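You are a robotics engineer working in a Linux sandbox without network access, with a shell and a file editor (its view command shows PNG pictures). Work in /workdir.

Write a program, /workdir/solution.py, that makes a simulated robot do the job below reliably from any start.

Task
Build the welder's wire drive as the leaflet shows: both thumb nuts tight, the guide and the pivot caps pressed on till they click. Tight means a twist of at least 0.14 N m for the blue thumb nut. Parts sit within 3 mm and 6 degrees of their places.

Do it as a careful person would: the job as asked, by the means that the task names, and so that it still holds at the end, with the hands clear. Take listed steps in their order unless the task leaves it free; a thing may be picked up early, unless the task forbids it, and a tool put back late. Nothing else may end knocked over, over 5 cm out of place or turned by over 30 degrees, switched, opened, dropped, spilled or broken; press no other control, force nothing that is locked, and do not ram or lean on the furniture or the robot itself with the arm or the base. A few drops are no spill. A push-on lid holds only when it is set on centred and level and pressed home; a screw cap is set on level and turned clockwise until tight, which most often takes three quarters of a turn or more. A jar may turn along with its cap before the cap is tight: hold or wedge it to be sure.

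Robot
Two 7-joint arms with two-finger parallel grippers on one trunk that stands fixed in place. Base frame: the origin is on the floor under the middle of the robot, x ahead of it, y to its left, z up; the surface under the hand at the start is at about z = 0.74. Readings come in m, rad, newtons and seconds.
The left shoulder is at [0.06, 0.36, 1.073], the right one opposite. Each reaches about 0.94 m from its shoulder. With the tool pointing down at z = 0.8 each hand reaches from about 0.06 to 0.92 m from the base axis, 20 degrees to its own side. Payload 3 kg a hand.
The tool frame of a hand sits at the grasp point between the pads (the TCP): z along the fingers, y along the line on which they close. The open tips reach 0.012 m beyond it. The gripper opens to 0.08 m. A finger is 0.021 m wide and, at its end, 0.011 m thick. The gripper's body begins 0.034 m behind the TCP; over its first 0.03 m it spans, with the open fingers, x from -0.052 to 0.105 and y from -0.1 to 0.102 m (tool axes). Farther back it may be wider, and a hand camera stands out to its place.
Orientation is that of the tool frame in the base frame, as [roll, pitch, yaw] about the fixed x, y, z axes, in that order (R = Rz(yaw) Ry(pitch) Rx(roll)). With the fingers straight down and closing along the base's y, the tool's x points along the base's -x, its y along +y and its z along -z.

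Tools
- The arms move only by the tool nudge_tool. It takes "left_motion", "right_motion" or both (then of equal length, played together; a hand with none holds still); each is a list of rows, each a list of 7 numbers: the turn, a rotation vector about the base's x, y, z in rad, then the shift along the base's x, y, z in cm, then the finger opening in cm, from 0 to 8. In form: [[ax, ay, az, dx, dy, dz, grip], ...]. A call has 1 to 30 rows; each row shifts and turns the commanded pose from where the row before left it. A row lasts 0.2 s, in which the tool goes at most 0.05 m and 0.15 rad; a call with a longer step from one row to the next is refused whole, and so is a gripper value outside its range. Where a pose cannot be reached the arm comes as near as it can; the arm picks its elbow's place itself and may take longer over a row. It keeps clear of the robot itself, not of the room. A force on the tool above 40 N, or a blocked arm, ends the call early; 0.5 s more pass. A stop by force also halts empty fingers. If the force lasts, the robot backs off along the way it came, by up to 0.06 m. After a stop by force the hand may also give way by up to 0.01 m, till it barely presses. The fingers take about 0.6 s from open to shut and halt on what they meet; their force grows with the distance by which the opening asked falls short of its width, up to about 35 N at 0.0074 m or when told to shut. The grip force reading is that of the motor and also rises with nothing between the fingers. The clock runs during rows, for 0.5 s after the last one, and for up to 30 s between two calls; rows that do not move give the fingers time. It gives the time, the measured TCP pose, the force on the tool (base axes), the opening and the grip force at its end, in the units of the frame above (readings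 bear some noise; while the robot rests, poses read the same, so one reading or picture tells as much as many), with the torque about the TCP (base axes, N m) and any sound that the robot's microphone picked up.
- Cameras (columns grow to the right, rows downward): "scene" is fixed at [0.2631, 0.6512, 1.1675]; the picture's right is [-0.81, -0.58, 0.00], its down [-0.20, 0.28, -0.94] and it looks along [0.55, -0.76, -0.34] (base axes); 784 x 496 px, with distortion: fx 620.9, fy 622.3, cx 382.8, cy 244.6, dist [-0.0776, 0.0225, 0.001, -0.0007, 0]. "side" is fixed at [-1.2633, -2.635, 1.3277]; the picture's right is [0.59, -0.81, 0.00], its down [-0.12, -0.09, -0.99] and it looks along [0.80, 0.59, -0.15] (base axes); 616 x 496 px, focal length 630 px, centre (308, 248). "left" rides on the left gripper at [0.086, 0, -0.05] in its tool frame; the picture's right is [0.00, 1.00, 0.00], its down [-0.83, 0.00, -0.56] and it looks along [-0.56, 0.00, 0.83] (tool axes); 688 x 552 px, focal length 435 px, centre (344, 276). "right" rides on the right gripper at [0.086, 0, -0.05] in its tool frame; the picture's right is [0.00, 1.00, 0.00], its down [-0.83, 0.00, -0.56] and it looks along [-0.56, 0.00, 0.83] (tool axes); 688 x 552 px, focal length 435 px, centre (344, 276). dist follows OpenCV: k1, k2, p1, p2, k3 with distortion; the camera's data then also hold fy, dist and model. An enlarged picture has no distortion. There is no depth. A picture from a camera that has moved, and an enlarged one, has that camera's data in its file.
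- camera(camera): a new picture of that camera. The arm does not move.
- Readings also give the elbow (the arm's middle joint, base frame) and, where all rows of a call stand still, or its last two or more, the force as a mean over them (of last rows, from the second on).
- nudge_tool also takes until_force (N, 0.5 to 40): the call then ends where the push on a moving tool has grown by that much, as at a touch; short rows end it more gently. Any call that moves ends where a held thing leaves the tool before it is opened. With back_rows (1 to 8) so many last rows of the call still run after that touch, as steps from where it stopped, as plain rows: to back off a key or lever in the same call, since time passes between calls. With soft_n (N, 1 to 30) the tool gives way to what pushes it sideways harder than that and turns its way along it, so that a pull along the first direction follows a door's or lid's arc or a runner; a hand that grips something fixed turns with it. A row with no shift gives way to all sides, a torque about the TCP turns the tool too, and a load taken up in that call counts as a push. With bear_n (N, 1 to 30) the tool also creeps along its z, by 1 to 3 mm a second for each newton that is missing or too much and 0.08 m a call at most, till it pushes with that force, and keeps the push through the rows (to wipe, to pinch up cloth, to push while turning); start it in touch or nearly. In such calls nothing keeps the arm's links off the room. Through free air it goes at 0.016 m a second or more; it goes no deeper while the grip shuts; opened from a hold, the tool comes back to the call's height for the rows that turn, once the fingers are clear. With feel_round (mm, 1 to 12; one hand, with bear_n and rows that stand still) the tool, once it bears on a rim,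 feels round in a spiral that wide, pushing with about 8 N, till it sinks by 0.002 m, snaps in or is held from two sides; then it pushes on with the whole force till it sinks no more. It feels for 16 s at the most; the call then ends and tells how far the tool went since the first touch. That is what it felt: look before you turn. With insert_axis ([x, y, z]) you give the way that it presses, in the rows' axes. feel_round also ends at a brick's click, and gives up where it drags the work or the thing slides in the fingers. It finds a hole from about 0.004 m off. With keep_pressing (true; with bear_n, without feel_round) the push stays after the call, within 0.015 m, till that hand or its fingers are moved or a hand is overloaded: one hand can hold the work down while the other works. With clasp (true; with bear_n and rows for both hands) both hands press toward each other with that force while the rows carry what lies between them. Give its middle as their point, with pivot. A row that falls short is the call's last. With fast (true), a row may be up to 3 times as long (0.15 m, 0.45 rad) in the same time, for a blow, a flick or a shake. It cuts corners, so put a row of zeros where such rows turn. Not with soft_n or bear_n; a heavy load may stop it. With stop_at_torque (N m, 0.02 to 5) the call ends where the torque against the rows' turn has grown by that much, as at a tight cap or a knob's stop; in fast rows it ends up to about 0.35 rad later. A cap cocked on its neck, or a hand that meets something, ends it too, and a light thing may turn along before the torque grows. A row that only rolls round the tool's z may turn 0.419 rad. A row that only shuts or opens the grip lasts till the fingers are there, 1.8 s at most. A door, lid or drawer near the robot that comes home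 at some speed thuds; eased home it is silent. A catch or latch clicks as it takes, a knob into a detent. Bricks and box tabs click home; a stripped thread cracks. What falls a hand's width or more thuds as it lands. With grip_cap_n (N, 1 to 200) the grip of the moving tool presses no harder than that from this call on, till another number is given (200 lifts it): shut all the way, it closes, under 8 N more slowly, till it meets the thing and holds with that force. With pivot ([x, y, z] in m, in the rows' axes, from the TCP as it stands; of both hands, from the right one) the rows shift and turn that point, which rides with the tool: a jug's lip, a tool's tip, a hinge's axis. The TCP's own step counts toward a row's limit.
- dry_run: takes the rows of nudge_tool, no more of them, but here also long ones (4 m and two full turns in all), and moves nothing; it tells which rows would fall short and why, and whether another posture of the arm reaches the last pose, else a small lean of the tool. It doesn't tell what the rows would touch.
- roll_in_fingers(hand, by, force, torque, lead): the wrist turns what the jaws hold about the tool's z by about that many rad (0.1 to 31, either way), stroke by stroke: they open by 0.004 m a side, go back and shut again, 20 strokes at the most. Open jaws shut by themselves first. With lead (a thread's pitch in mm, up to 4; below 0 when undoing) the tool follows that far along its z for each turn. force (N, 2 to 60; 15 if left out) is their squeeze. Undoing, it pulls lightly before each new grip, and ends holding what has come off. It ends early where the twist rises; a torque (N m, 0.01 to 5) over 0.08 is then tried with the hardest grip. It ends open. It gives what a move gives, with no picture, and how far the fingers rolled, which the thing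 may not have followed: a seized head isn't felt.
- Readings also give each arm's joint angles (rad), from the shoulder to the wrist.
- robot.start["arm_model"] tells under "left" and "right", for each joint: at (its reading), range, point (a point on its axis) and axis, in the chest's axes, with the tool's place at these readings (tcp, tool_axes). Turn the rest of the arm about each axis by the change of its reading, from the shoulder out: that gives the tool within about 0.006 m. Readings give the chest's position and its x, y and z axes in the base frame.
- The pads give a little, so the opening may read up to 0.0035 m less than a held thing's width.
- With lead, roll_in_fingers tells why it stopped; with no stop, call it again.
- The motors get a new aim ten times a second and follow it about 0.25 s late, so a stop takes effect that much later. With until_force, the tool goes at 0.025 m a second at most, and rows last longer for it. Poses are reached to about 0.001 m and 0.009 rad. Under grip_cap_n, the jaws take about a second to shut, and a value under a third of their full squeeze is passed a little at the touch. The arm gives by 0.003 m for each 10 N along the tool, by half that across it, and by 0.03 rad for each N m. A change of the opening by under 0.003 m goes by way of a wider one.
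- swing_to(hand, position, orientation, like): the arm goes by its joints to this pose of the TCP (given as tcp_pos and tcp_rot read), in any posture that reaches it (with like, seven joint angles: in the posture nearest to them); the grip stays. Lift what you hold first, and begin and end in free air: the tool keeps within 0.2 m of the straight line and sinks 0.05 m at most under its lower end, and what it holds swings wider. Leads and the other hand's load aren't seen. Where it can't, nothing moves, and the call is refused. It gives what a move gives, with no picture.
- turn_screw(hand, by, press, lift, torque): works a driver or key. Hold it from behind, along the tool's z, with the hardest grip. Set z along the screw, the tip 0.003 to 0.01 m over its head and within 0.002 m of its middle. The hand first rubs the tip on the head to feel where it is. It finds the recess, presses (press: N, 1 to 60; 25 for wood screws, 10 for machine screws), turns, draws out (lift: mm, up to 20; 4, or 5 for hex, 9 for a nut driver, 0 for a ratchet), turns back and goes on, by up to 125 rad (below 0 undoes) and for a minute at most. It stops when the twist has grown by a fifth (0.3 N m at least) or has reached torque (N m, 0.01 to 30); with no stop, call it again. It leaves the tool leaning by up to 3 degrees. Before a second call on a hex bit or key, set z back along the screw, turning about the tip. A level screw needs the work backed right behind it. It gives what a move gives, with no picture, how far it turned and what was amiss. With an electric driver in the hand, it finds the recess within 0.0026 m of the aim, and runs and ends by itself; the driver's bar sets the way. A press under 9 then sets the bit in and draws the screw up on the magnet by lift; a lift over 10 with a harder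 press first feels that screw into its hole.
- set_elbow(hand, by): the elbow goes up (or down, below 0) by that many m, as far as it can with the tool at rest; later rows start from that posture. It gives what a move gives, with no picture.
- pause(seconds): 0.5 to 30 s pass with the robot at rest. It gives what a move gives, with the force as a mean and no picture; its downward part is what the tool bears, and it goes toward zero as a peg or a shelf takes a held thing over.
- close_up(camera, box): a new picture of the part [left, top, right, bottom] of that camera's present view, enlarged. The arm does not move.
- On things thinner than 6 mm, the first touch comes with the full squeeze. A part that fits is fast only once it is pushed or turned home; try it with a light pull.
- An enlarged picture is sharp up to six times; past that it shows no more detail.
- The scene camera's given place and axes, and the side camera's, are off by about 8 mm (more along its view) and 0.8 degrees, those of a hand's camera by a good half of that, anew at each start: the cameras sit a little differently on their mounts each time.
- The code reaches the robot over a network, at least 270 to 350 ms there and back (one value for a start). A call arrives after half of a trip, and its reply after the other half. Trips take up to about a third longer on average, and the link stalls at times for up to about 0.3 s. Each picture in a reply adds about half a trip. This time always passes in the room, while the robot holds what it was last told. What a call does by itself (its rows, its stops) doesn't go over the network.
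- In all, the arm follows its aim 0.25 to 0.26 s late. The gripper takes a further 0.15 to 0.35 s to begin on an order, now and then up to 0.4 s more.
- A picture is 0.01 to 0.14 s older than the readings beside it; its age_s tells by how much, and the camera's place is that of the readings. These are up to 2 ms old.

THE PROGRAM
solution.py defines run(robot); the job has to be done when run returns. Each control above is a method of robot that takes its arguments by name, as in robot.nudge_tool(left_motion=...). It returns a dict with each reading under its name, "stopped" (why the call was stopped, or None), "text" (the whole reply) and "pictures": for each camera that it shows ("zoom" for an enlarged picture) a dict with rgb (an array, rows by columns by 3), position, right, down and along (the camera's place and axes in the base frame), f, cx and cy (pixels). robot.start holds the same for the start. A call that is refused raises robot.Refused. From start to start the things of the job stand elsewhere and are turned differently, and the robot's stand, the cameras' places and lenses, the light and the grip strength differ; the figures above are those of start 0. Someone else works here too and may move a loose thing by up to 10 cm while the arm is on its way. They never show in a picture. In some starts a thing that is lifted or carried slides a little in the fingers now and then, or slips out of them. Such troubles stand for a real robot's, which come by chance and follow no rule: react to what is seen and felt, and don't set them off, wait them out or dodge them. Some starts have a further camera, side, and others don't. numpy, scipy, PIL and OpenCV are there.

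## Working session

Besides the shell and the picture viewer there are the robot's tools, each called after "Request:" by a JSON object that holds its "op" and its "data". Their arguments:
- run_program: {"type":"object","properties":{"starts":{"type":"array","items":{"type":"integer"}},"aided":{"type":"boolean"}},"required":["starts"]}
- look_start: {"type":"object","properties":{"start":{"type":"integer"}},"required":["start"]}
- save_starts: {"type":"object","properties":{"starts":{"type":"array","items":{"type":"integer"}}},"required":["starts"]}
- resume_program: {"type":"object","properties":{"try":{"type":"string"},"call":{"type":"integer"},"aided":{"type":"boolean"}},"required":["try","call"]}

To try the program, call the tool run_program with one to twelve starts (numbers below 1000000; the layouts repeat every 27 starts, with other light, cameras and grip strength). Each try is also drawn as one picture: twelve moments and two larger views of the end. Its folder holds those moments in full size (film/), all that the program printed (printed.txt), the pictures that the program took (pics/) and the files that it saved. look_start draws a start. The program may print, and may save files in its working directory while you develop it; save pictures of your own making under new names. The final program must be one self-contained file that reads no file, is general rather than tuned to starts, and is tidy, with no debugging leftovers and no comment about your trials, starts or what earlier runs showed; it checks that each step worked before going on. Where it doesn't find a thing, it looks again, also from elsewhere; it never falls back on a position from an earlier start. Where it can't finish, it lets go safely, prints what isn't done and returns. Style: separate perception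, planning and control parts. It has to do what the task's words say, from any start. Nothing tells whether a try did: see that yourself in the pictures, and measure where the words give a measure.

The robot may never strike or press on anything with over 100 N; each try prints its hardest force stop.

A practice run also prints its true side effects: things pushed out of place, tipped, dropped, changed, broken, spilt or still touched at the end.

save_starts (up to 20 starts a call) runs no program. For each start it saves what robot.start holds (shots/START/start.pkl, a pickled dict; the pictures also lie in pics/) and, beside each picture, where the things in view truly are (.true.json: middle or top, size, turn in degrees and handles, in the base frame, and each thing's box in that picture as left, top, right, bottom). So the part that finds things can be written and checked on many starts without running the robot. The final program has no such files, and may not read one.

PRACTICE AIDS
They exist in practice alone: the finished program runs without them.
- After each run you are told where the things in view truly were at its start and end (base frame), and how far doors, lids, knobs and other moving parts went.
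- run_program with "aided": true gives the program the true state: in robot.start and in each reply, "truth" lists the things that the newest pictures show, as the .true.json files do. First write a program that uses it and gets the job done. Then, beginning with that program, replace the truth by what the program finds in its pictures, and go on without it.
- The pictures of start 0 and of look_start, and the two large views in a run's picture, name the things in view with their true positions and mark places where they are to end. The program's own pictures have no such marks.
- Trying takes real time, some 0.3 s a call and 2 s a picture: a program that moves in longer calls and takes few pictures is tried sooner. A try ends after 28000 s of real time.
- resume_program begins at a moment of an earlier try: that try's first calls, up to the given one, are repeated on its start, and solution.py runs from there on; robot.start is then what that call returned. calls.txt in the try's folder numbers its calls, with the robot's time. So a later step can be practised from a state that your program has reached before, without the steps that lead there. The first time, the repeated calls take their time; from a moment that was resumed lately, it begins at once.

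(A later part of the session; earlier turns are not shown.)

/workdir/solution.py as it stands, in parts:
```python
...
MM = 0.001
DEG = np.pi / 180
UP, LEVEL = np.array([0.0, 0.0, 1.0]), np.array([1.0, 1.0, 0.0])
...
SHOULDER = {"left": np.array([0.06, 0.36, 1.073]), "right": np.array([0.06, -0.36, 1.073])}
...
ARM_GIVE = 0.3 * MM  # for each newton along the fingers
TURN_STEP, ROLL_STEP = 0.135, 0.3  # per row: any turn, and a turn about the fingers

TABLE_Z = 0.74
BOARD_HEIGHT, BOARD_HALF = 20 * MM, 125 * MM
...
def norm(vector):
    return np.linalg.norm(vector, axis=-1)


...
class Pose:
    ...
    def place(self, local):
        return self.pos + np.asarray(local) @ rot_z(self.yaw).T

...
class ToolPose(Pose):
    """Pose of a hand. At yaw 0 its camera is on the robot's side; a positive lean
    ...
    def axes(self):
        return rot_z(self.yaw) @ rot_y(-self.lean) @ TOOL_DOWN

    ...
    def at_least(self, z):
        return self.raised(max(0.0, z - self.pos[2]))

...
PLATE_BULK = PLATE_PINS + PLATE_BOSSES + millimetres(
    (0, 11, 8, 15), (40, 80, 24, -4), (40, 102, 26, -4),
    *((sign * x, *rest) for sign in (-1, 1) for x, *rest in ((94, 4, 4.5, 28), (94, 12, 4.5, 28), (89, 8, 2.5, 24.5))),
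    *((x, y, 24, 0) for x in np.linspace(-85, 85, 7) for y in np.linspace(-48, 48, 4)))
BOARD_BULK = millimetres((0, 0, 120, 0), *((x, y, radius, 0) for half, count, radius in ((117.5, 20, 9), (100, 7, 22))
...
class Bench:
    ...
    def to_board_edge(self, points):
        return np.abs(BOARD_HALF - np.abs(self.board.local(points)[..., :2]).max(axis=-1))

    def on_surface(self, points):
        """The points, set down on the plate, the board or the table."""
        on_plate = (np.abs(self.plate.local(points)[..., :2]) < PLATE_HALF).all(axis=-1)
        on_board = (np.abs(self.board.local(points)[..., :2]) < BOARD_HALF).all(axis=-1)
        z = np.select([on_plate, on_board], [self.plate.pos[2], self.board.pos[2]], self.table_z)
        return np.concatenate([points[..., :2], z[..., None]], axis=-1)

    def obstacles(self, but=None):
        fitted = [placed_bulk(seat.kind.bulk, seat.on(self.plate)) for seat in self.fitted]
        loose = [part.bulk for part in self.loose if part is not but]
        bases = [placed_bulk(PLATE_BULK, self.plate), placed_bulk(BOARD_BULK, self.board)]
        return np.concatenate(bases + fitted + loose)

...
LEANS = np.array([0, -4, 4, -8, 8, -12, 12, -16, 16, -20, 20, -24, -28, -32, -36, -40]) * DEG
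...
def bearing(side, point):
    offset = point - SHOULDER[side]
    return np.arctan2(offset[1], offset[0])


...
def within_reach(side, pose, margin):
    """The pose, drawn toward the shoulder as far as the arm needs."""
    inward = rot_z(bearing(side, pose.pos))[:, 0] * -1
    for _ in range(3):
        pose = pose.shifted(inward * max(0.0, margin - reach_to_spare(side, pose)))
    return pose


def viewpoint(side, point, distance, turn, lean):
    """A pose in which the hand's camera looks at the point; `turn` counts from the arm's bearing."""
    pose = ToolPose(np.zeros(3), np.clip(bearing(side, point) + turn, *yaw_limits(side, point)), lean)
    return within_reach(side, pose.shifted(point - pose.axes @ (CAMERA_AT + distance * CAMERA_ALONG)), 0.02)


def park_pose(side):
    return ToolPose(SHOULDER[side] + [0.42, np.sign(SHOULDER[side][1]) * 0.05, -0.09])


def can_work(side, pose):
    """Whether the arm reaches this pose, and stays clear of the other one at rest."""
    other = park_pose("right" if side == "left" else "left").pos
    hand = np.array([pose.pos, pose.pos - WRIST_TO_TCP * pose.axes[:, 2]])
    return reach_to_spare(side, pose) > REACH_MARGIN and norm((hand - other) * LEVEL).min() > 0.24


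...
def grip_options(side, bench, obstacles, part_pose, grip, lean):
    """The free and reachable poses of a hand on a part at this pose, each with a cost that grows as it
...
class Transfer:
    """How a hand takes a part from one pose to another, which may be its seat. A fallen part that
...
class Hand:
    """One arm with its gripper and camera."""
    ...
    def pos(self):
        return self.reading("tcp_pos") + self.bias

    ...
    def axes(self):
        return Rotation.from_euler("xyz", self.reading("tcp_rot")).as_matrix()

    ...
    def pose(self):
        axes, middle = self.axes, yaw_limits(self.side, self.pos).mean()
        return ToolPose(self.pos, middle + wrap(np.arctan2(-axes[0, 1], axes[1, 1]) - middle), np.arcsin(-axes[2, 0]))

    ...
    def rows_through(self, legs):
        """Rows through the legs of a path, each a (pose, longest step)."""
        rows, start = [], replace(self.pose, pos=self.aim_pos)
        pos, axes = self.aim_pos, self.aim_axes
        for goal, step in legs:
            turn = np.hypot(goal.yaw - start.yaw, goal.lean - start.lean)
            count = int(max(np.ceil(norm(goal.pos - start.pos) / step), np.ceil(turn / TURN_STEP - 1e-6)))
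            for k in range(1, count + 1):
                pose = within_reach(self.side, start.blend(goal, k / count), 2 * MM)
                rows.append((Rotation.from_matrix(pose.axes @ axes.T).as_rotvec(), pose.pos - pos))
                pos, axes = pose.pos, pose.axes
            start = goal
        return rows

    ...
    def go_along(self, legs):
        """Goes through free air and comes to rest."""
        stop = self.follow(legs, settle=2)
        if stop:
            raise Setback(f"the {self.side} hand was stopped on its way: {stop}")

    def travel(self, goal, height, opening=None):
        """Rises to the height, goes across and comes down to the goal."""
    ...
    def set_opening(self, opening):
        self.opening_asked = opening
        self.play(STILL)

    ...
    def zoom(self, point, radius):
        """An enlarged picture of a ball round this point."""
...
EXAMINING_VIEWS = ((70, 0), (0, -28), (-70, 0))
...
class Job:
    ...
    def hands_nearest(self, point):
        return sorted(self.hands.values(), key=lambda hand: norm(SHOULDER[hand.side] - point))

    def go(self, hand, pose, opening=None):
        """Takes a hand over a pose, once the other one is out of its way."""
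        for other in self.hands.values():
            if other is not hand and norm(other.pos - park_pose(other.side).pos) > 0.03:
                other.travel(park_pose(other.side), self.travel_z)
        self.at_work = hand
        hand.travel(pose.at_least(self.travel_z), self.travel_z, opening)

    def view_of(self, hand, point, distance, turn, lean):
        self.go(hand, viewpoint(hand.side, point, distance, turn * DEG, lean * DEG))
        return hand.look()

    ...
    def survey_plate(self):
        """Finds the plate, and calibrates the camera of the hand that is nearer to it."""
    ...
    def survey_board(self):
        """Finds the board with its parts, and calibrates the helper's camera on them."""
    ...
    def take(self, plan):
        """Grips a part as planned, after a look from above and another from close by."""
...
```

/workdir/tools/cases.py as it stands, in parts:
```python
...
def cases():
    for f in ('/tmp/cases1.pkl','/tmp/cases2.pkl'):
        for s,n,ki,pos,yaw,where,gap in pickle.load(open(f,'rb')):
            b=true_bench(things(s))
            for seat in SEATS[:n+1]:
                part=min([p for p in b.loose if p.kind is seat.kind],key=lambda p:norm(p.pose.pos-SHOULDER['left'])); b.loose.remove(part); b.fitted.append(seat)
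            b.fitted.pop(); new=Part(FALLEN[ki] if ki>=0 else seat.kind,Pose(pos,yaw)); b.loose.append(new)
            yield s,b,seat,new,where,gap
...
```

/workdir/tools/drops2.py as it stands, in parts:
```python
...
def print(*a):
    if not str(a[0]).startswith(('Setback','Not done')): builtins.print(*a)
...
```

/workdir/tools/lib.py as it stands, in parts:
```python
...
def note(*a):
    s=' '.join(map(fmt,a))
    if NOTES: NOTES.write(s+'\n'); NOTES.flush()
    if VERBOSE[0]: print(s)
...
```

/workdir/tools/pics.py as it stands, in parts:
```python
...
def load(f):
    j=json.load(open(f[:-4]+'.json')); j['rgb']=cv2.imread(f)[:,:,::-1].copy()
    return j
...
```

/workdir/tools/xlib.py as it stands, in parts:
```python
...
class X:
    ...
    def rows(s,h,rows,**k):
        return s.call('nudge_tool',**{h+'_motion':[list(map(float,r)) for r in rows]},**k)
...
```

```bash
cd /workdir && cat tools/drops.py tools/drops2.py tools/g.sh tools/e.sh tools/lost.py tools/t_fall.py tools/t_parm.py; cut -c1-230 /tmp/g037.txt | head -120
```

```text
# dev only: the hand opens by itself at a random point of a carry, to exercise the recovery
_carry=Job.carry; RNG=[None]; DROPPED={}; DROP_P=0.75
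def _dropping_carry(self,hand,goal):
    if RNG[0] is None: RNG[0]=np.random.default_rng(int(self.bench.plate.pos[0]*1e6))
    rng=RNG[0]; key=len(self.bench.fitted); hold=hand.hold
    to_seat=hold.part_at(goal).pos[2]>self.bench.plate.pos[2]-2*MM
    if key in DROPPED or not to_seat or hold.kind.fall: return _carry(self,hand,goal)
    DROPPED[key]=1
    if rng.random()>DROP_P: return _carry(self,hand,goal)
    path=plan_carry(hand.side,self.bench,hold,hand.pose,goal)
    rows=hand.rows_through([(path[0],15*MM)]+[(p,25*MM) for p in path[1:]])[:28]
    pos=hand.aim_pos+np.cumsum([r[1] for r in rows],axis=0)
    k=int(rng.integers(1,len(rows)))
    if DROP_MODE=='edge':
        out=np.abs(self.bench.board.local(pos)[:,:2]).max(axis=1)>BOARD_HALF
        k=max(0,int(out.argmax())-1-int(rng.integers(0,2)))
    rows=(rows+STILL*4)[:k+4][:30]
    motion=[[*map(float,t),*map(float,100*s),float(100*(hold.grip.opening if i>=k else 0))] for i,(t,s) in enumerate(rows)]
    hand.reply=self.robot.nudge_tool(**{f'{hand.side}_motion':motion}); hand.opening_asked=hold.grip.opening
    hand.aim_pos,hand.aim_axes=hand.pos,hand.axes; hand.hold=None
    note('DROPTEST',hold.kind,pos[min(k+1,len(pos)-1)]/MM,'pic',NPIC[0])
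    raise Setback('let fall')
Job.carry=_dropping_carry
DROP_MODE='any'
import builtins
def print(*a):
    if not str(a[0]).startswith(('Setback','Not done')): builtins.print(*a)
GONE=set()
Bench.unfitted=lambda self:[s.kind for s in SEATS if s not in self.fitted and s not in GONE]
def _build_all(self):
    bench=self.bench
    for seat in SEATS:
        if any((seat.x,seat.y)==(g.x,g.y) for g in GONE): continue
        try: self.build(seat); self.mind_pop()
        except Setback as s:
            print('FAIL',seat,'pic',NPIC[0],[fmt(p.kind) for p in bench.loose if p.kind.standing is seat.kind]); note('FAIL',seat,bench)
            with suppress(Setback): self.empty_hands()
            GONE.add(seat)
            mine=sorted([p for p in bench.loose if p.kind.standing is seat.kind],key=lambda p:p.pose.pos[1])
            while len(mine)>bench.unfitted().count(seat.kind): bench.loose.remove(mine.pop())
Job.build_all=_build_all
DROP_P=0.9
#!/bin/sh
# drop experiment: one line a drop
for f in runs/$1_start*/notes.txt; do echo "== $(basename $(dirname $f))"; awk '
function flush(){ if(s!="") print s; s="" }
/^DROPTEST/{flush(); x=$0; sub(/DROPTEST /,"",x); gsub(/\.[0-9]*/,"",x); s=" " x ":"; n=0}
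/^PLAN/&&s!=""{ if($3=="None") s=s" NOPLAN"; else if($0~/seat True/) s=s" F"; else if($0~/F[0-9]+ +-?[0-9]/){match($0,/[a-z]+F[0-9]+/); s=s" T(" substr($0,RSTART,RLENGTH) ")"} else s=s" S"}
/^SETBACK/&&!/let fall/&&s!=""{ x=$0; sub(/.*(isn.t where)/,"moved",x); sub(/moved.*/,"moved",x); if(x!="moved") x=$(NF-2) "_" $(NF-1) "_" $NF; s=s" <" x ">"}
/^FAIL/{s=s" FAIL"; flush()}
END{flush()}' $f | tr -s ' ' | cut -c1-200; done
#!/bin/sh
# events only
for f in runs/$1_start*/notes.txt; do echo "== $f $(head -2 $(dirname $f)/printed.txt | tr '\n' ';' | cut -c1-120)"; awk '/^PLAN/{k=$2 " " substr($3,1,1) $12; pl=$0; sub(/.* at /,"",pl); if(d){print "     next: " k " " pl; d=0}} /^play.*held thing left/{match($0,/p\[[^]]*\]/); print "  DROP " k " " pl " stop " substr($0,RSTART,RLENGTH) " line " NR; d=1; next} /^SETBACK/&&!/held thing left/{print "  " k ": " $0 " line " NR; d=1} /heard: (pop|crack)/{print "  POP/CRACK line " NR} /^RIGHT/{print}' $f | tr -s ' ' | cut -c1-170; done
from t_fall import *
import json
def crops(run,p,lo,hi,n=2,rad=0.05,S=230):
    F=files(run); M=mounts(run); SD=sides(run); c=[]
    for i in range(lo,min(hi,len(F))+1):
        j=json.load(open(F[i-1][:-4]+'.json')); j['rgb']=np.zeros((552,688,3),np.uint8)
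        v=View(j,M[SD[i-1]]); uv=v.project(p)
        if v.inside(uv,min(0.6*rad*v.scale(p),150)) and uv[1]<400 and (p-v.origin)@v.axes[:,2]>0.1: c.append((v.scale(p)*((v.origin-p)[2]/norm(v.origin-p))**2,i,(v.origin-p)/norm(v.origin-p)))
    c.sort(key=lambda r:-r[0]); use=[]
    for s,i,d in c:
        if all(d@e<0.9 for _,e in use) and len(use)<n: use.append((i,d))
    out=[]
    for i,_ in use:
        im=tile(view(run,i),p,None,None,rad,S); cv2.putText(im,f'{run[-3:]}:{i}',(3,16),0,0.55,(0,0,255),2); out.append(im)
    return out+[np.zeros((S,S,3),np.uint8)]*(n-len(out))
if __name__=='__main__':
    L=[(301,718,216,746,140,200),(302,680,223,826,124,268),(302,712,82,766,330,446),(303,821,116,748,17,150),(303,735,209,804,154,198),(304,742,106,746,120,219),
       (304,734,90,761,389,476),(305,726,199,812,51,98),(305,703,140,804,231,269),(305,754,38,752,300,493),(306,632,140,759,18,69),(306,720,192,747,155,183),
       (307,572,200,758,45,95),(307,805,350,799,180,262),(308,692,124,748,28,114),(308,656,83,765,280,392),(309,633,147,752,23,214),(310,825,26,750,85,120),
       (310,683,40,752,140,207),(311,679,267,747,334,337),(312,707,172,753,112,168)]
    out=[]
    for s,x,y,z,lo,hi in L: out+=crops(f'037_start{s}',np.array([x,y,z])*MM,lo,hi)
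    save(out,6)
import sys,os,re; os.environ['NO_NOTES']='1'; sys.path.insert(0,'/workdir/tools'); os.chdir('/workdir')
from lib import *
from pics import files,load
def mounts(run):
    L=[l for l in open(f'runs/{run}/notes.txt') if l.startswith('calibrated')]
    out=[]
    for l in L:
        a=re.findall(r'\[([^]]*)\]',l); out.append(np.r_[np.array(a[0].split(),float)*MM,np.array(a[1].split(),float)*DEG])
    return dict(zip(('left','right'),out))
def sides(run): return [l.split()[2] for l in open(f'runs/{run}/notes.txt') if l.startswith('pic ')]
def view(run,i): return View(load(files(run)[i-1]),mounts(run)[sides(run)[i-1]])
NAMES={k:fmt(k) for k in LOOKS}
GS=[k for k in LOOKS if k.standing is GUIDE]; AS=[k for k in LOOKS if k.standing is ARM]
def tile(v,p,kind,pose,rad=0.03,S=380):
    uv=v.project(p); r=rad*v.scale(p); k=S/2/r; M=np.float32([[k,0,S/2-uv[0]*k],[0,k,S/2-uv[1]*k]])
    im=cv2.warpAffine(v.rgb,M,(S,S),flags=cv2.INTER_CUBIC)[:,:,::-1].copy()
    if pose:
        for q in v.project(pose.place(LOOKS[kind].outline[:,0])): cv2.circle(im,tuple(np.int32(M@np.r_[q,1])),1,(0,255,0),-1)
        cv2.putText(im,NAMES[kind],(5,20),0,0.7,(0,0,255),2)
    return im
def trial(run,idx,p,kinds,rad=0.03):
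    out=[]
    for i in idx:
        v=view(run,i); res=[]
        for k in kinds:
            r=search(v,k,grid_round(np.array(p),0.03,0.8*MM))
            if r: res.append((r[0][1],k,refine(v,k,r[0][0])))
        print(i,[(NAMES[k],round(s,2),np.round(q.pos[:2]*1000,1).tolist(),round(q.yaw/DEG)) for s,k,q in res])
        s,k,q=max(res,key=lambda r:r[0]-LOOKS[r[1]].least) if res else (0,None,None)
        out.append(tile(v,np.array(p)+0.012*UP,k,q,rad))
    return out
def save(out,cols=4):
    while len(out)%cols: out.append(out[0]*0)
    cv2.imwrite('v/a.png',np.vstack([np.hstack(out[k:k+cols]) for k in range(0,len(out),cols)]))
if __name__=='__main__':
    out=trial('015_start139',[39,41,43,44],[0.682,-0.002,0.76],GS,0.022)
    out+=trial('015_start147',[98,99,100,101],[0.637,-0.045,0.76],AS,0.045)
    save(out)
import os,sys,time; os.environ['NO_NOTES']='1'; sys.path.insert(0,'tools')
from lib import *
from pics import files,load
run='036_start357'; F=files(run); P=[load(f) for f in F]
name={os.path.basename(f)[:3]:i for i,f in enumerate(F)}
z=0.786; sightings=[]
for p in P[:6]:
    seen,screws=find_plate(View(p),z,[],12*MM)
    if seen: sightings.append((p,screws)); plate=seen
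mL,plate,res=calibrate_on_plate(sightings,plate); print(mL,res)
v=View(P[6]); board,_=find_board(v,0.76)
parts=find_parts(v,grid_round(board.pos,0.17,1.2*MM),[s.kind for s in SEATS])
mR,res=calibrate_on_parts(P[6:10],parts); print(mR,res)
board,_=find_board(View(P[6],mR),0.76)
bench=Bench(Pose(plate.pos+[-0.01,0,0],plate.yaw),board)
pickle.dump((mL,mR,bench.plate.pos,bench.plate.yaw,board.pos,board.yaw),open('/tmp/c357.pkl','wb'))
AR=[k for k in LOOKS if k.standing is ARM]
places=bench.on_surface(grid_round(bench.corners().mean(axis=0),0.38,1.2*MM))
for n in ('431','440','451','459','511','519'):
    f=F[name[n]]; v=View(P[name[n]],mR if 'right' in f else mL); t=time.time()
    a=find_parts(v,places,[ARM]); b=find_parts(v,places[v.clear_of_fingers(places)],AR[1:])
    print(n,round(time.time()-t,1),[(fmt(p.kind),np.round(p.pose.pos*1000).tolist(),round(p.pose.yaw/DEG)) for p in a+b])
for ns in (('433','435','437'),('444','446','448')):
    views=[View(P[name[n]],mR) for n in ns]
    for zz in (0.74,0.76):
        t=time.time(); p=identify(views,AR,np.array([0.667,-0.053,zz])); print(ns,zz,round(time.time()-t,1),p and (fmt(p.kind),np.round(p.pose.pos*1000),round(p.pose.yaw/DEG)))
    for k in AR[:1]+AR[5:]:
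        print(fmt(k),[[(np.round(p.pos[:2]*1000).tolist(),round(p.yaw/DEG),round(float(s),2)) for p,s in search(v,k,grid_round(np.array([0.667,-0.053,0.74]),26*MM+norm(k.middle),0.8*MM))] for v in views])
== 037_start301
 gear [730 218 813] pic 20: F F
 pinion [735 166 803] pic 37: F S F
 guide [672 24 800] pic 58: T(guideF2) F F
 roll [733 232 833] pic 81: F S F
 roll [713 225 813] pic 102: S <silver_feed_roll> S <silver_feed_roll> S <silver_feed_roll> S <silver_feed_roll> S <silver_feed_roll> S <silver_feed_roll> S <silver_feed_roll> S <silver_feed_roll> S <
 arm [730 93 795] pic 214: F NOPLAN FAIL
 cap [765 216 816 ] pic 241: F <won't_go_down> F <won't_go_down> F <won't_go_down> F <won't_go_down> F <won't_go_down> F <won't_go_down> F <won't_go_down> F <won't_go_down> F <on_its_pin> F <in_the_fi
== 037_start302
 gear [722 27 803] pic 23: F F
 pinion [646 239 856] pic 40: F S F
 guide [674 184 861] pic 62: S <moved> S F F
 roll [632 62 785] pic 92: F F
 roll [641 89 808] pic 106: F F
 nut [688 195 871] pic 123: F <moved> F NOPLAN FAIL
 arm [654 -28 797] pic 291: F S F
 arm [713 70 850] pic 309: F <moved> T(armF24) <moved> T(armF24) <moved> T(armF24) <moved> F <moved> F <moved> F <moved> T(armF24) <moved> T(armF24) <moved> T(armF24) <moved> F <moved> T(armF24) <move
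== 037_start303
 gear [819 113 832] pic 16: F S <moved> S <moved> S <moved> S <moved> S <moved> S <moved> S <moved> S <moved> S <moved> S <moved> S <moved> S <moved> S <moved> S <moved> FAIL
 pinion [742 202 857] pic 153: NOPLAN FAIL
 roll [687 -87 787] pic 216: F S F
 nut [727 -46 795 ] pic 234: F S F NOPLAN FAIL
 cap [838 201 864] pic 268: S <moved> S <moved> S <moved> S <moved> S F
== 037_start304
 gear [767 178 862 ] pic 13: F F
 gear [828 99 816] pic 30: F F
 pinion [700 -53 796] pic 47: F F
 guide [685 12 802] pic 64: F <moved> F S F
 roll [754 142 859] pic 94: S F S <silver_feed_roll> S <silver_feed_roll> S <moved> S <silver_feed_roll> S <silver_feed_roll> S <silver_feed_roll> S <silver_feed_roll> S <silver_feed_roll> S <silver_f
 nut [777 196 859] pic 226: S F S F
 arm [701 63 849] pic 370: F S F
 arm [733 104 848 ] pic 388: T(armF22) <moved> S <moved> NOPLAN FAIL
== 037_start305
 gear [664 75 842] pic 13: F F
 gear [669 -25 811] pic 30: F F
 pinion [731 211 856] pic 50: NOPLAN FAIL
 FAIL
 roll [707 138 861] pic 230: NOPLAN FAIL
 arm [759 7 806 ] pic 290: S F <the_measured_one> F NOPLAN FAIL
== 037_start306
 gear [651 205 861 ] pic 13: T(gearF10) F <the_measured_one> F <the_measured_one> F F
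 gear [636 135 840 ] pic 62: <can;_nothing_moved> <can;_nothing_moved> <can;_nothing_moved> <can;_nothing_moved> <can;_nothing_moved> <can;_nothing_moved> <can;_nothing_moved> <can;_nothing_moved> <ca
 guide [729 54 804] pic 80: F F
 roll [623 232 859] pic 95: <can;_nothing_moved> F F S F <moved> F
 arm [658 328 870] pic 126: F S F F
 cap [705 257 827] pic 154: S F S <moved> NOPLAN FAIL
== 037_start307
 gear [670 66 787] pic 13: F F
 gear [660 225 828] pic 27: F F
 pinion [685 287 871] pic 44: NOPLAN FAIL
 roll [701 139 786 ] pic 109: F F
 roll [671 39 786] pic 124: F S F
 nut [677 -35 798 ] pic 142: F S F
 nut [656 198 800] pic 161: F S F
 arm [833 355 872] pic 179: S <moved> S <moved> S <moved> S <moved> S <moved> S <moved> S <moved> S <moved> S <moved> S <moved> S <moved> S <moved> FAIL
== 037_start308
 gear [741 94 804] pic 13: F F
 gear [682 156 862] pic 27: NOPLAN FAIL
 guide [641 33 801] pic 124: T(guideF2) F F
 roll [676 -93 805] pic 150: <can;_nothing_moved> F F
 nut [630 191 871] pic 164: F S F
 arm [678 312 872] pic 182: F S F
 arm [655 65 824 ] pic 209: T(armF24) <moved> T(armF24) <moved> T(armF24) <moved> T(armF24) <moved> T(armF24) <moved> T(armF24) <moved> T(armF24) <moved> T(armF24) <moved> T(armF24) <moved> T(armF24) 
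== 037_start309
 gear [638 238 848] pic 22: F <the_measured_one> NOPLAN FAIL
 FAIL
 guide [646 41 801 ] pic 315: F S F
 arm [608 122 797] pic 339: F S F
 arm [714 187 857 ] pic 364: F <on_its_pin> F F <moved> F
 cap [663 95 791] pic 399: F F
 cap [785 155 808] pic 410: F
== 037_start310
 gear [705 92 861] pic 13: F F
 gear [816 97 828] pic 34: S F S F
 pinion [742 -10 796] pic 63: F F
 guide [785 21 801] pic 84: NOPLAN FAIL
 roll [740 -20 787] pic 118: F S F
 nut [690 47 836 ] pic 139: F <moved> F <moved> F <moved> F <moved> F <moved> F <moved> F <moved> F <moved> F <moved> F <moved> F <moved> F <moved> FAIL
 arm [671 87 871] pic 225: S <wasn't_gripped_well> S <wasn't_gripped_well> S <wasn't_gripped_well> S <moved> S <wasn't_gripped_well> S <wasn't_gripped_well> S <wasn't_gripped_well> S <wasn't_gripped_w
 FAIL
== 037_start311
 gear [765 239 863] pic 13: F F
 gear [756 224 863] pic 37: F <black_roll_gear> F <moved> S <moved> S F F
 pinion [717 60 796 ] pic 79: F S F
 guide [741 267 874] pic 98: F <plate_won't_click> F <won't_go_down> F <plate_won't_click> F <won't_go_down> F <moved> S T(guideF2) F F
 roll [722 168 838] pic 191: F F <silver_feed_roll> F
 roll [736 169 829] pic 211: F <silver_feed_roll> F <moved> S <the_measured_one> F F
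 nut [689 -10 798] pic 244: F F
 nut [780 53 796 ] pic 261: F S F S <the_measured_one> S F
 arm [699 165 821 ] pic 295: T(armF26) F F
 cap [752 174 859] pic 315: F S F
 cap [683 276 827] pic 333: NOPLAN FAIL
== 037_start312
 gear [676 183 836] pic 13: F F <black_roll_gear> S <black_roll_gear> S <in_the_fingers> <the_measured_one> T(gearF10) F
 gear [682 -51 787] pic 81: T(gearF9) F <the_measured_one> F F
 pinion [718 214 845] pic 111: NOPLAN FAIL
 roll [661 -13 789] pic 186: T(rollF20) F S F
 roll [717 148 820] pic 216: F <silver_feed_roll> F S <moved> S F
 nut [682 212 857] pic 248: F S F
 nut [750 208 855 ] pic 266: F S F
 arm [651 208 857] pic 284: T(armF4) T(armF3) <can;_nothing_moved> F S <wasn't_gripped_well> S <wasn't_gripped_well> S <wasn't_gripped_well> <can;_nothing_moved> <can;_nothing_moved> <can;_nothing_mov
 FAIL
```

```bash
cd /workdir && rm -rf old/src_037 && cp -r src old/src_037 && sh tools/mk.sh && cp final/solution.py solution.py && python3 tools/lost.py && cat tools/mk.sh tools/dev.py tools/pics.py tools/final.py; nproc
```

```text
cd /workdir; cat src/*.py tools/dev.py > tools/lib.py; cp tools/lib.py solution.py


import pickle, os, time, sys
np.set_printoptions(precision=2,suppress=True,linewidth=250)
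NOTES=open('notes.txt','w') if not os.environ.get('NO_NOTES') else None
VERBOSE=[False]
def fmt(a):
    if isinstance(a,Kind): return a.name.split()[-1]+(f'F{FALLEN.index(a)}' if a.fall else '')
    if isinstance(a,(float,np.floating)): return f'{a:.2f}'
    if isinstance(a,Transfer): return f'{a.side} cost {a.cost:.1f} w{a.grip.width*1000:.0f} askew {a.grip.askew/DEG:.0f} seat {a.to_seat} lean {a.pick.lean/DEG:.0f} yaw {a.pick.yaw/DEG:.0f}->{a.place.yaw/DEG:.0f} at {np.round(a.pick.pos*1000)} to {np.round((a.target or a.place).pos*1000)} {fmt(a.part.kind) if a.part.kind.fall else str()} {str() if a.target else a.place.lean/DEG}'
    if isinstance(a,Bench): return f'board {np.round(a.board.pos*1000)} n={len(a.loose)} missing {[fmt(k) for k in a.missing()]} '+' '.join(f'{fmt(p.kind)}{np.round(p.pose.pos*1000)}' for p in a.loose)
    if isinstance(a,Hand):
        r=a.reply; ks=[l[:260] for l in r['text'].split('\n') if not l.startswith(('left_','right_','chest','time_s','left joints','right joints'))]
        return f"{a.side[0]} t{r.get('time_s')} p{np.round(a.pos*1000,1)} y{a.pose.yaw/DEG:.0f} F{a.reading('contact_force')} M{a.reading('moment')} o{a.opening*1000:.1f} g{a.reading('grasp_force')} "+' '.join(ks)
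    return str(a)
def note(*a):
    s=' '.join(map(fmt,a))
    if NOTES: NOTES.write(s+'\n'); NOTES.flush()
    if VERBOSE[0]: print(s)
def true_parts(truth):
    out=[]
    for t in truth:
        for k in LOOKS:
            if k.name==t['name']:
                p=Pose(np.array([*t['centre'][:2],t['foot_top_z'][0]]),t['yaw']*DEG)
                if k is ARM: p=Pose(p.place([-0.024,0,0]),p.yaw)
                out.append(Part(k,p))
    return out
def true_plate(truth):
    t=[t for t in truth if t['name']=='drive plate'][0]
    p=Pose(np.array([*t['centre'][:2],0.786]),t['yaw']*DEG); return Pose(p.place([0,-0.028,0]),p.yaw)
def true_bench(th):
    tb=[t for t in th if 'board' in t['name']][0]
    return Bench(true_plate(th),Pose(np.array([*tb['centre'][:2],0.76]),tb['yaw']*DEG),true_parts(th))
_dev=Hand.developed; NPIC=[0]
def _developed(self,reply,name):
    NPIC[0]+=1; note('pic',NPIC[0],self.side,*[l for l in reply['text'].splitlines() if l.startswith('heard')]); return _dev(self,reply,name)
Hand.developed=_developed
import sys,glob,os,json,cv2,numpy as np
sys.path.insert(0,'tools'); from sheet import sheet
def files(run): return sorted((f for f in glob.glob(f'runs/{run}/pics/*.png') if not os.path.basename(f).startswith('000')),key=lambda f:int(os.path.basename(f).split('_')[0]))
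def load(f):
    j=json.load(open(f[:-4]+'.json')); j['rgb']=cv2.imread(f)[:,:,::-1].copy()
    return j
if __name__=='__main__':
    cols,w=int(sys.argv[1]),int(sys.argv[2]); out=[]
    for a in sys.argv[3:]:
        run,idx=a.split(':'); F=files(run)
        out+=[F[int(i)-1] for i in idx.split(',')]
    sheet(out,'v/a.png',cols,w)
"""src without the note lines -> final/solution.py, with a check for unused names."""
import ast, glob, os, re, collections
text = ''.join(open(f).read() for f in sorted(glob.glob('src/*.py')))
text = ''.join(l for l in text.splitlines(True) if not re.match(r'\s*note\(', l))
assert 'note(' not in text
os.makedirs('final', exist_ok=True); open('final/solution.py', 'w').write(text)
tree = ast.parse(text)
loads = collections.Counter()
for n in ast.walk(tree):
    if isinstance(n, ast.Name) and isinstance(n.ctx, ast.Load): loads[n.id] += 1
    if isinstance(n, ast.Attribute) and isinstance(n.ctx, ast.Load): loads[n.attr] += 1
defs = set()
for n in ast.walk(tree):
    if isinstance(n, (ast.FunctionDef, ast.ClassDef)): defs.add(n.name)
    if isinstance(n, ast.Name) and isinstance(n.ctx, ast.Store): defs.add(n.id)
    if isinstance(n, ast.Attribute) and isinstance(n.ctx, ast.Store): defs.add(n.attr)
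    if isinstance(n, (ast.Import, ast.ImportFrom)): defs |= {a.asname or a.name for a in n.names}
print('unused anywhere:', sorted(d for d in defs if not loads[d] and not d.startswith('_')))
for f in ast.walk(tree):
    if isinstance(f, ast.FunctionDef):
        st = {n.id for n in ast.walk(f) if isinstance(n, ast.Name) and isinstance(n.ctx, ast.Store)} | {a.arg for a in f.args.args}
        ld = {n.id for n in ast.walk(f) if isinstance(n, ast.Name) and isinstance(n.ctx, ast.Load)}
        if st - ld - {'_', 'self'}: print('unused in', f.name, st - ld - {'_', 'self'})
L = text.splitlines()
print(len(L), 'lines; over 120 columns:', [i + 1 for i, l in enumerate(L) if len(l) > 120])
2
```

View /workdir/v/a.png

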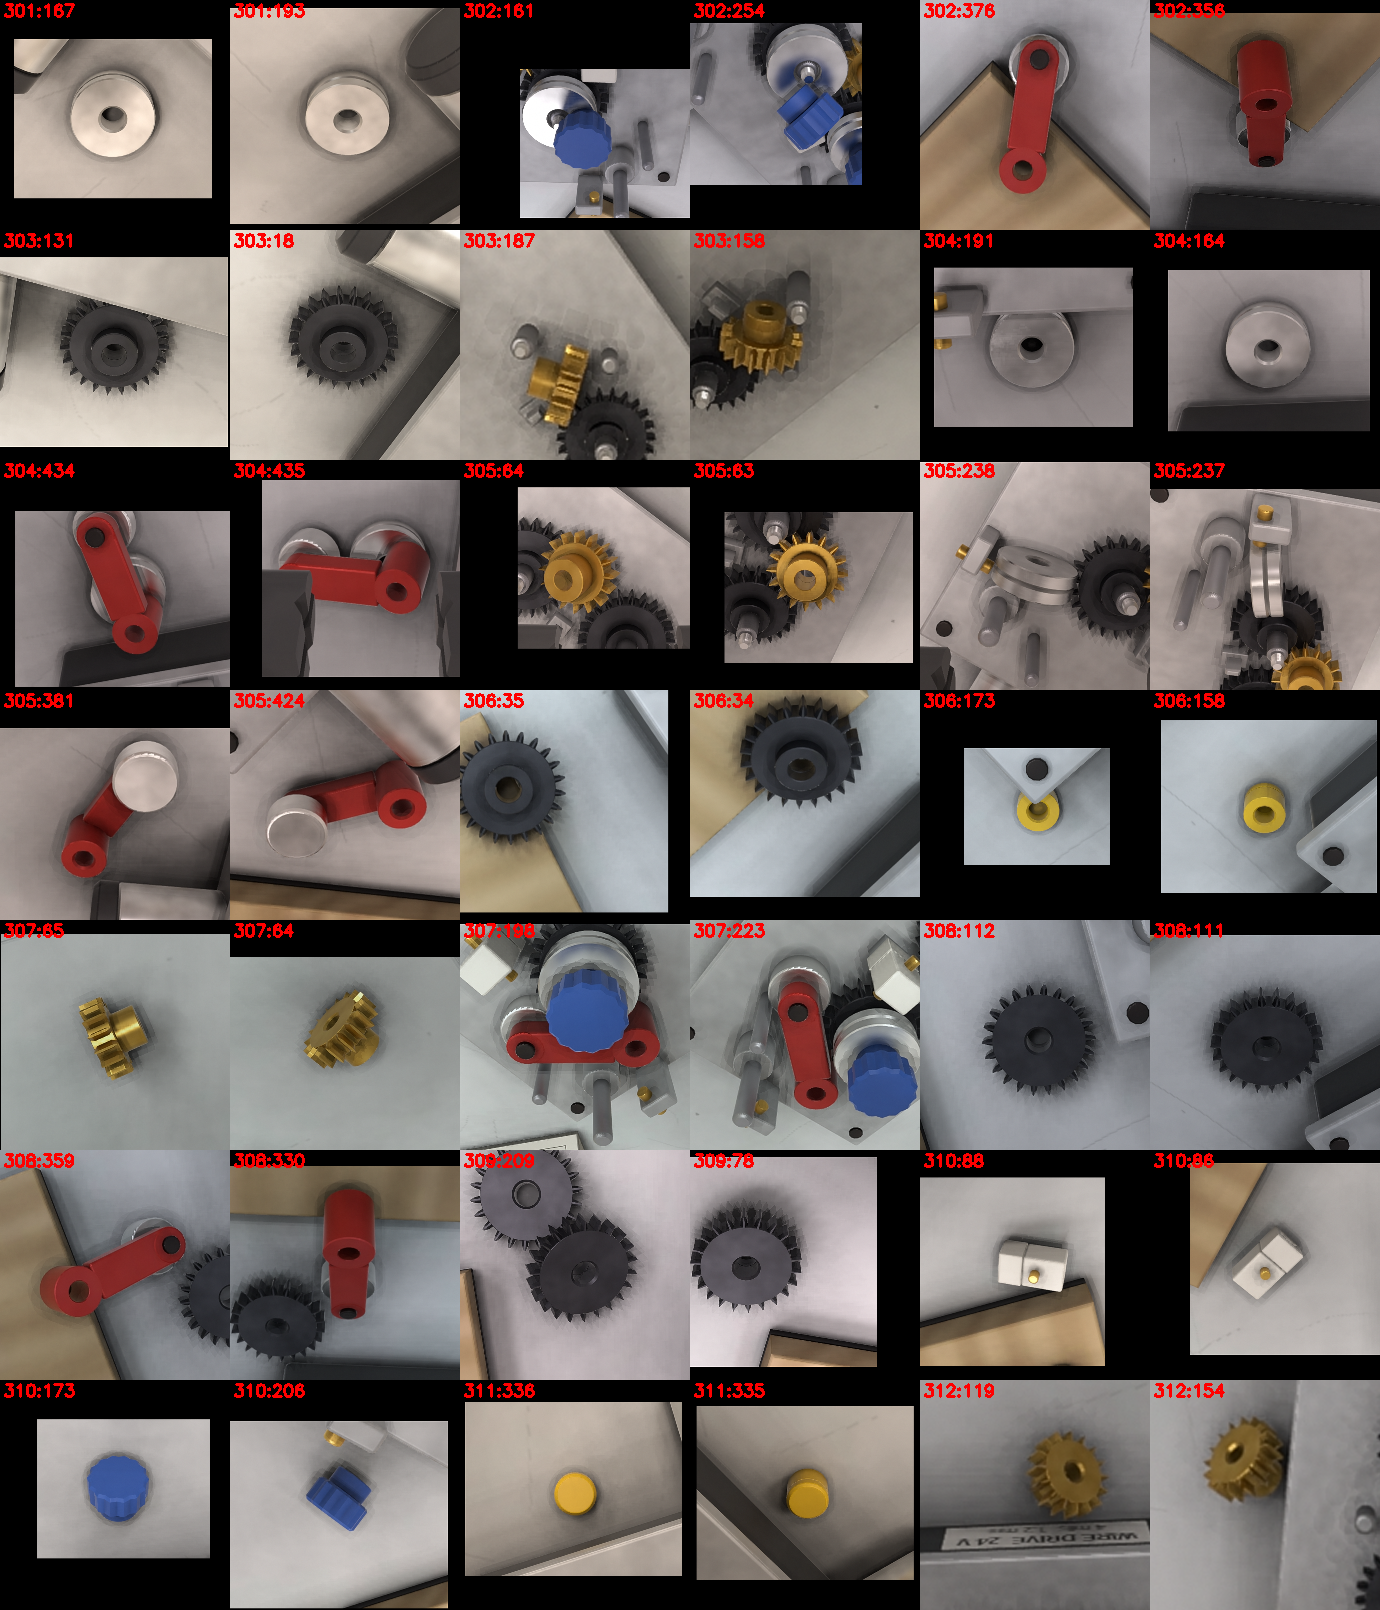

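```bash
cd /workdir && python3 - <<'E'
import json,glob
f=sorted(glob.glob('shots/*/pics/*scene*.true.json')+glob.glob('shots/*/*scene*.true.json'))[0]; print(f)
j=json.load(open(f)); T=j if isinstance(j,list) else j.get('things',j)
for t in (T if isinstance(T,list) else list(T.items()))[:5]: print(t)
E
cat tools/ed.py; grep -n "truth" -r tools/*.py | head
```

```text
shots/0/pics/000_scene.true.json
{'name': 'drive plate', 'centre': [0.759, 0.191, 0.787], 'size': [0.204, 0.186, 0.095], 'yaw': 15.0, 'tilt': 0, 'foot_top_z': [0.74, 0.835], 'box': [191, 286, 381, 400]}
{'name': 'brass pinion', 'centre': [0.714, -0.11, 0.77], 'size': [0.036, 0.036, 0.021], 'yaw': 173.0, 'tilt': 0, 'foot_top_z': [0.76, 0.781], 'box': [426, 265, 449, 284]}
{'name': 'black roll gear', 'centre': [0.768, -0.007, 0.768], 'size': [0.048, 0.047, 0.016], 'yaw': 96.0, 'tilt': 0, 'foot_top_z': [0.76, 0.776], 'box': [353, 282, 385, 302]}
{'name': 'silver feed roll', 'centre': [0.69, -0.179, 0.766], 'size': [0.036, 0.036, 0.012], 'yaw': -110.0, 'tilt': 0, 'foot_top_z': [0.76, 0.772], 'box': [461, 258, 484, 273]}
{'name': 'red pressure arm', 'centre': [0.906, -0.103, 0.773], 'size': [0.068, 0.026, 0.026], 'yaw': 160.0, 'tilt': 0, 'foot_top_z': [0.76, 0.786], 'box': [326, 233, 353, 259]}
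def sub(path, old, new, count=1):
    s=open(path).read()
    assert s.count(old)>=1, (path, old[:60])
    open(path,'w').write(s.replace(old,new,count))
def between(path, a, b, new):
    s=open(path).read(); i=s.index(a); j=s.index(b,i)
    open(path,'w').write(s[:i]+new+s[j:])
A,B,C,D,J=('/workdir/src/'+n for n in ('a_model.py','b_perception.py','c_plan.py','d_control.py','e_job.py'))
tools/dev.py:20:def true_parts(truth):
tools/dev.py:22:    for t in truth:
tools/dev.py:29:def true_plate(truth):
tools/dev.py:30:    t=[t for t in truth if t['name']=='drive plate'][0]
tools/lib.py:2010:def true_parts(truth):
tools/lib.py:2012:    for t in truth:
tools/lib.py:2019:def true_plate(truth):
tools/lib.py:2020:    t=[t for t in truth if t['name']=='drive plate'][0]
tools/xlib.py:34:        s.log.append(dict(tag=tag,hand=h,p=p,R=R,pic=pic,c=c,truth=r.get('truth')))
```

```bash
cd /workdir && python3 - <<'E'
import sys; sys.path.insert(0,'tools'); from ed import *
sub(D,'''                rows.append((Rotation.from_matrix(pose.axes @ axes.T).as_rotvec(), pose.pos - pos))
''','''                spin, shift = Rotation.from_matrix(pose.axes @ axes.T).as_rotvec(), pose.pos - pos
                pieces = int(max(norm(spin) / LONGEST_TURN, norm(shift) / LONGEST_SHIFT)) + 1
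                rows += [(spin / pieces, shift / pieces)] * pieces
''')
sub(A,'''TURN_STEP, ROLL_STEP = 0.135, 0.3  # per row: any turn, and a turn about the fingers
''','''TURN_STEP, ROLL_STEP = 0.135, 0.3  # per row: any turn, and a turn about the fingers
LONGEST_TURN, LONGEST_SHIFT = 0.149, 49 * MM  # the most that a row may ask
''')
sub(A,'''    (0, 11, 8, 15), (40, 80, 24, -4), (40, 102, 26, -4),
    *((sign * x, *rest) for sign in (-1, 1) for x, *rest in ((94, 4, 4.5, 28), (94, 12, 4.5, 28), (89, 8, 2.5, 24.5))),
''','''    (0, 11, 8, 15), (40, 80, 24, -4), (40, 102, 26, -4), (28, 118, 12, -4), (53, 118, 12, -4),
    *((sign * x, *rest) for sign in (-1, 1)
      for x, *rest in ((94, 4, 4.5, 28), (94, 12, 4.5, 28), (89, 8, 2.5, 24.5), (100.5, 8, 2.5, 24.5))),
''')
E
cat > tools/tumble.py <<'E'
# dev only (aided): tumbles every part once and photographs it, with the truth
TRUTH=[None]
_dev2=Hand.developed
def _developed2(self,reply,name):
    TRUTH[0]=reply.get('truth'); return _dev2(self,reply,name)
Hand.developed=_developed2
def run(robot):
    job=Job(robot); job.survey_plate(); job.survey_board(); bench=job.bench
    rng=np.random.default_rng(int(bench.plate.pos[0]*1e6)); cases=[]; done=[]
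    parts=list(bench.loose); rng.shuffle(parts)
    for part in parts:
        try:
            mode=rng.choice(['table','edge','plate'],p=[0.5,0.3,0.2])
            for _ in range(3000):
                p=bench.on_surface(np.array([rng.uniform(0.52,0.84),rng.uniform(-0.3,0.42),0]))
                e=bench.to_board_edge(p); onp=p[2]>bench.plate.pos[2]-MM
                ok={'table':p[2]<bench.table_z+MM and e>0.03,'edge':e<0.006,'plate':onp}[mode]
                others=done+[q.pose.pos for q in bench.loose if q is not part]
                if ok and all(norm((p-q)[:2])>0.06 for q in others): break
            opts=[(c+abs(l)*5+norm(SHOULDER[s]-p),s,g,q) for s in SHOULDER for g in part.kind.grips[:2] for l in LEANS[:7]
                  for q,c in grip_options(s,bench,bench.obstacles(but=part),part.pose,g,l)
                  if can_work(s,ToolPose(p+0.12*UP,bearing(s,p),0.0))]
            if not opts: continue
            _,s,g,q=min(opts,key=lambda o:o[0]); hand=job.hands[s]
            job.take(Transfer(0,part,s,g,q,q,None,False))
            lean=rng.uniform(-60,-20)*DEG if mode=='table' else rng.uniform(-25,15)*DEG
            over=within_reach(s,ToolPose(np.r_[p[:2],0.9],bearing(s,p)+np.sign(SHOULDER[s][1])*-rng.uniform(0.6,2.2),0.0),0.01)
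            hand.travel(over,0.9)
            z=0.875 if mode=='plate' else rng.uniform(0.82,0.87)
            near=norm((p-bench.plate.pos)[:2])<0.22
            hand.go_along([(replace(over,pos=np.r_[over.pos[:2],max(z,0.88 if near else 0)],lean=lean),0.02)])
            hand.set_opening(0.075); hand.hold=None
            hand.travel(hand.pose.at_least(0.92),0.92)
        except Setback as e:
            note('SETBACK',e)
            for h in job.hands.values():
                if h.hold: h.set_opening(0.075); h.hold=None
            if part in bench.loose: continue
            p=job.at_work.pos
        try:
            hand=job.hands_nearest(p)[0]; wide=[]; found=None
            for turn in (0,80):
                v=job.view_of(hand,bench.on_surface(p),0.3,turn,0); wide.append((NPIC[0],hand.side))
                known=done+[q.pose.place(q.kind.middle) for q in bench.loose]
                T=[t for t in TRUTH[0] if t['name']==part.kind.name and all(norm((np.array(t['centre'])-k)[:2])>0.012 for k in known)]
                if T: found=min(T,key=lambda t:norm(np.array(t['centre'])-p)); break
            if not found: continue
            c=np.array(found['centre']); done.append(c)
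            if c[2]<0.7: continue
            middle=bench.on_surface(c+np.r_[rng.normal(0,0.004,2),0]); close=[]; hand=job.hands_nearest(middle)[0]
            for turn,lean in EXAMINING_VIEWS:
                job.go(hand,viewpoint(hand.side,middle,0.2,turn*DEG,lean*DEG))
                hand.zoom(middle+0.012*UP,part.kind.radius+0.028); close.append((NPIC[0],hand.side))
            T=[t for t in TRUTH[0] if t['name']==part.kind.name]
            if T: found=min(T,key=lambda t:norm(np.array(t['centre'])-c))
            cases.append(dict(truth=found,wide=wide,close=close,middle=middle,mode=mode))
        except Setback as e: note('SETBACK',e)
    pickle.dump(dict(cases=cases,mounts={s:h.mount for s,h in job.hands.items()},plate=(bench.plate.pos,bench.plate.yaw),board=(bench.board.pos,bench.board.yaw)),open('cases.pkl','wb'))
    print(len(cases),[(c['truth']['name'].split()[-1],c['truth']['tilt']) for c in cases])
    for h in job.hands.values(): h.travel(park_pose(h.side),0.92)
E
sh tools/mk.sh && cat tools/tumble.py >> solution.py && python3 -c "import ast;ast.parse(open('solution.py').read())"
```

```text
(no output)
```

Request:
{"op": "run_program", "data": {"starts": [301,302], "aided": true}}

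```text
start 301: the program ran to its end; ended at 486 s after 224 calls; force stops 0; side effects: none; picture: runs/038_start301/film.png
truly, at the start (base frame, m): drive plate middle [0.688, 0.294, 0.787], turned -170.0 degrees; brass pinion middle [0.673, -0.015, 0.77], turned 150.0 degrees; black roll gear middle [0.686, 0.042, 0.768], turned -104.0 degrees; silver feed roll middle [0.639, -0.127, 0.766], turned -104.0 degrees; red pressure arm middle [0.855, -0.01, 0.773], turned -104.0 degrees; black roll gear middle [0.764, 0.022, 0.768], turned -104.0 degrees; silver feed roll middle [0.759, -0.146, 0.766], turned -8.0 degrees; red pressure arm middle [0.829, -0.116, 0.773], turned -104.0 degrees; blue thumb nut middle [0.718, -0.059, 0.77], turned -104.0 degrees; yellow pivot cap middle [0.823, -0.198, 0.767], turned 172.0 degrees; blue thumb nut middle [0.696, -0.095, 0.77], turned -15.0 degrees; yellow pivot cap middle [0.756, -0.031, 0.767], turned 159.0 degrees; white wire guide middle [0.804, -0.029, 0.774], turned -104.0 degrees; drive parts board middle [0.748, -0.061, 0.75], turned -104.0 degrees
truly, at the end (base frame, m): drive plate middle [0.688, 0.294, 0.787], turned -170.0 degrees; brass pinion middle [0.767, 0.177, 0.75], turned -46.0 degrees; black roll gear middle [0.669, 0.278, 0.794], turned 41.0 degrees; silver feed roll middle [0.662, -0.178, 0.758], turned 80.0 degrees; red pressure arm middle [0.855, -0.01, 0.773], turned -104.0 degrees; black roll gear middle [0.64, 0.115, 0.748], turned -57.0 degrees; silver feed roll middle [0.622, -0.116, 0.766], turned -97.0 degrees; red pressure arm middle [0.808, -0.297, 0.752], turned -35.0 degrees; blue thumb nut middle [0.542, -0.121, 0.75], turned 121.0 degrees; yellow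 pivot cap middle [0.543, -0.201, 0.747], turned -69.0 degrees; blue thumb nut middle [0.634, 0.419, 0.75], turned 148.0 degrees; yellow pivot cap middle [0.65, 0.394, 0.749], turned -168.0 degrees; white wire guide middle [0.804, -0.029, 0.774], turned -104.0 degrees
10 [('roll', 55), ('nut', 180), ('cap', 0), ('pinion', 0), ('roll', 180), ('gear', 180), ('nut', 0), ('gear', 0), ('cap', 90), ('arm', 178)]

start 302: the program ran to its end; ended at 509 s after 225 calls; force stops 0; side effects: wd nut0 on the floor; picture: runs/038_start302/film.png
truly, at the start (base frame, m): drive plate middle [0.709, 0.244, 0.787], turned -88.0 degrees; brass pinion middle [0.649, -0.067, 0.77], turned 103.0 degrees; black roll gear middle [0.706, 0.039, 0.768], turned -119.0 degrees; silver feed roll middle [0.618, -0.112, 0.766], turned -119.0 degrees; red pressure arm middle [0.857, -0.054, 0.773], turned -119.0 degrees; black roll gear middle [0.776, 0.001, 0.768], turned -119.0 degrees; silver feed roll middle [0.679, -0.146, 0.766], turned -119.0 degrees; red pressure arm middle [0.804, -0.15, 0.773], turned -119.0 degrees; blue thumb nut middle [0.683, -0.015, 0.77], turned -70.0 degrees; yellow pivot cap middle [0.752, -0.142, 0.767], turned -119.0 degrees; blue thumb nut middle [0.712, -0.108, 0.77], turned -141.0 degrees; yellow pivot cap middle [0.716, -0.061, 0.767], turned 48.0 degrees; white wire guide middle [0.835, -0.003, 0.774], turned 2.0 degrees; drive parts board middle [0.74, -0.076, 0.75], turned -119.0 degrees
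truly, at the end (base frame, m): drive plate middle [0.709, 0.244, 0.787], turned -88.0 degrees; brass pinion middle [0.666, 0.296, 0.796], turned -85.0 degrees; black roll gear middle [0.539, -0.168, 0.748], turned -36.0 degrees; silver feed roll middle [0.792, 0.157, 0.746], turned 34.0 degrees; red pressure arm middle [0.857, -0.054, 0.773], turned -119.0 degrees; black roll gear middle [0.776, -0.001, 0.768], turned -120.0 degrees; silver feed roll middle [0.62, -0.018, 0.758], turned -20.0 degrees; red pressure arm middle [0.649, -0.186, 0.752], turned -32.0 degrees; blue thumb nut middle [0.416, 0.147, 0.012], turned -68.0 degrees; yellow pivot cap middle [0.587, -0.188, 0.749], turned -13.0 degrees; blue thumb nut middle [0.661, 0.15, 0.796], turned 73.0 degrees; yellow pivot cap middle [0.858, -0.205, 0.747], turned -144.0 degrees; white wire guide middle [0.835, -0.003, 0.774], turned 2.0 degrees
9 [('arm', 178), ('nut', 0), ('gear', 0), ('pinion', 0), ('roll', 0), ('cap', 180), ('cap', 90), ('roll', 125), ('gear', 180)]
```

```bash
cd /workdir && sed -i 's/for l in LEANS\[:7\]/for l in LEANS/; s/rng.uniform(0.52,0.84)/rng.uniform(0.58,0.84)/; s/p=\[0.5,0.3,0.2\]/p=[0.35,0.3,0.35]/' tools/tumble.py && sh tools/mk.sh && cat tools/tumble.py >> solution.py
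```

```text
(no output)
```

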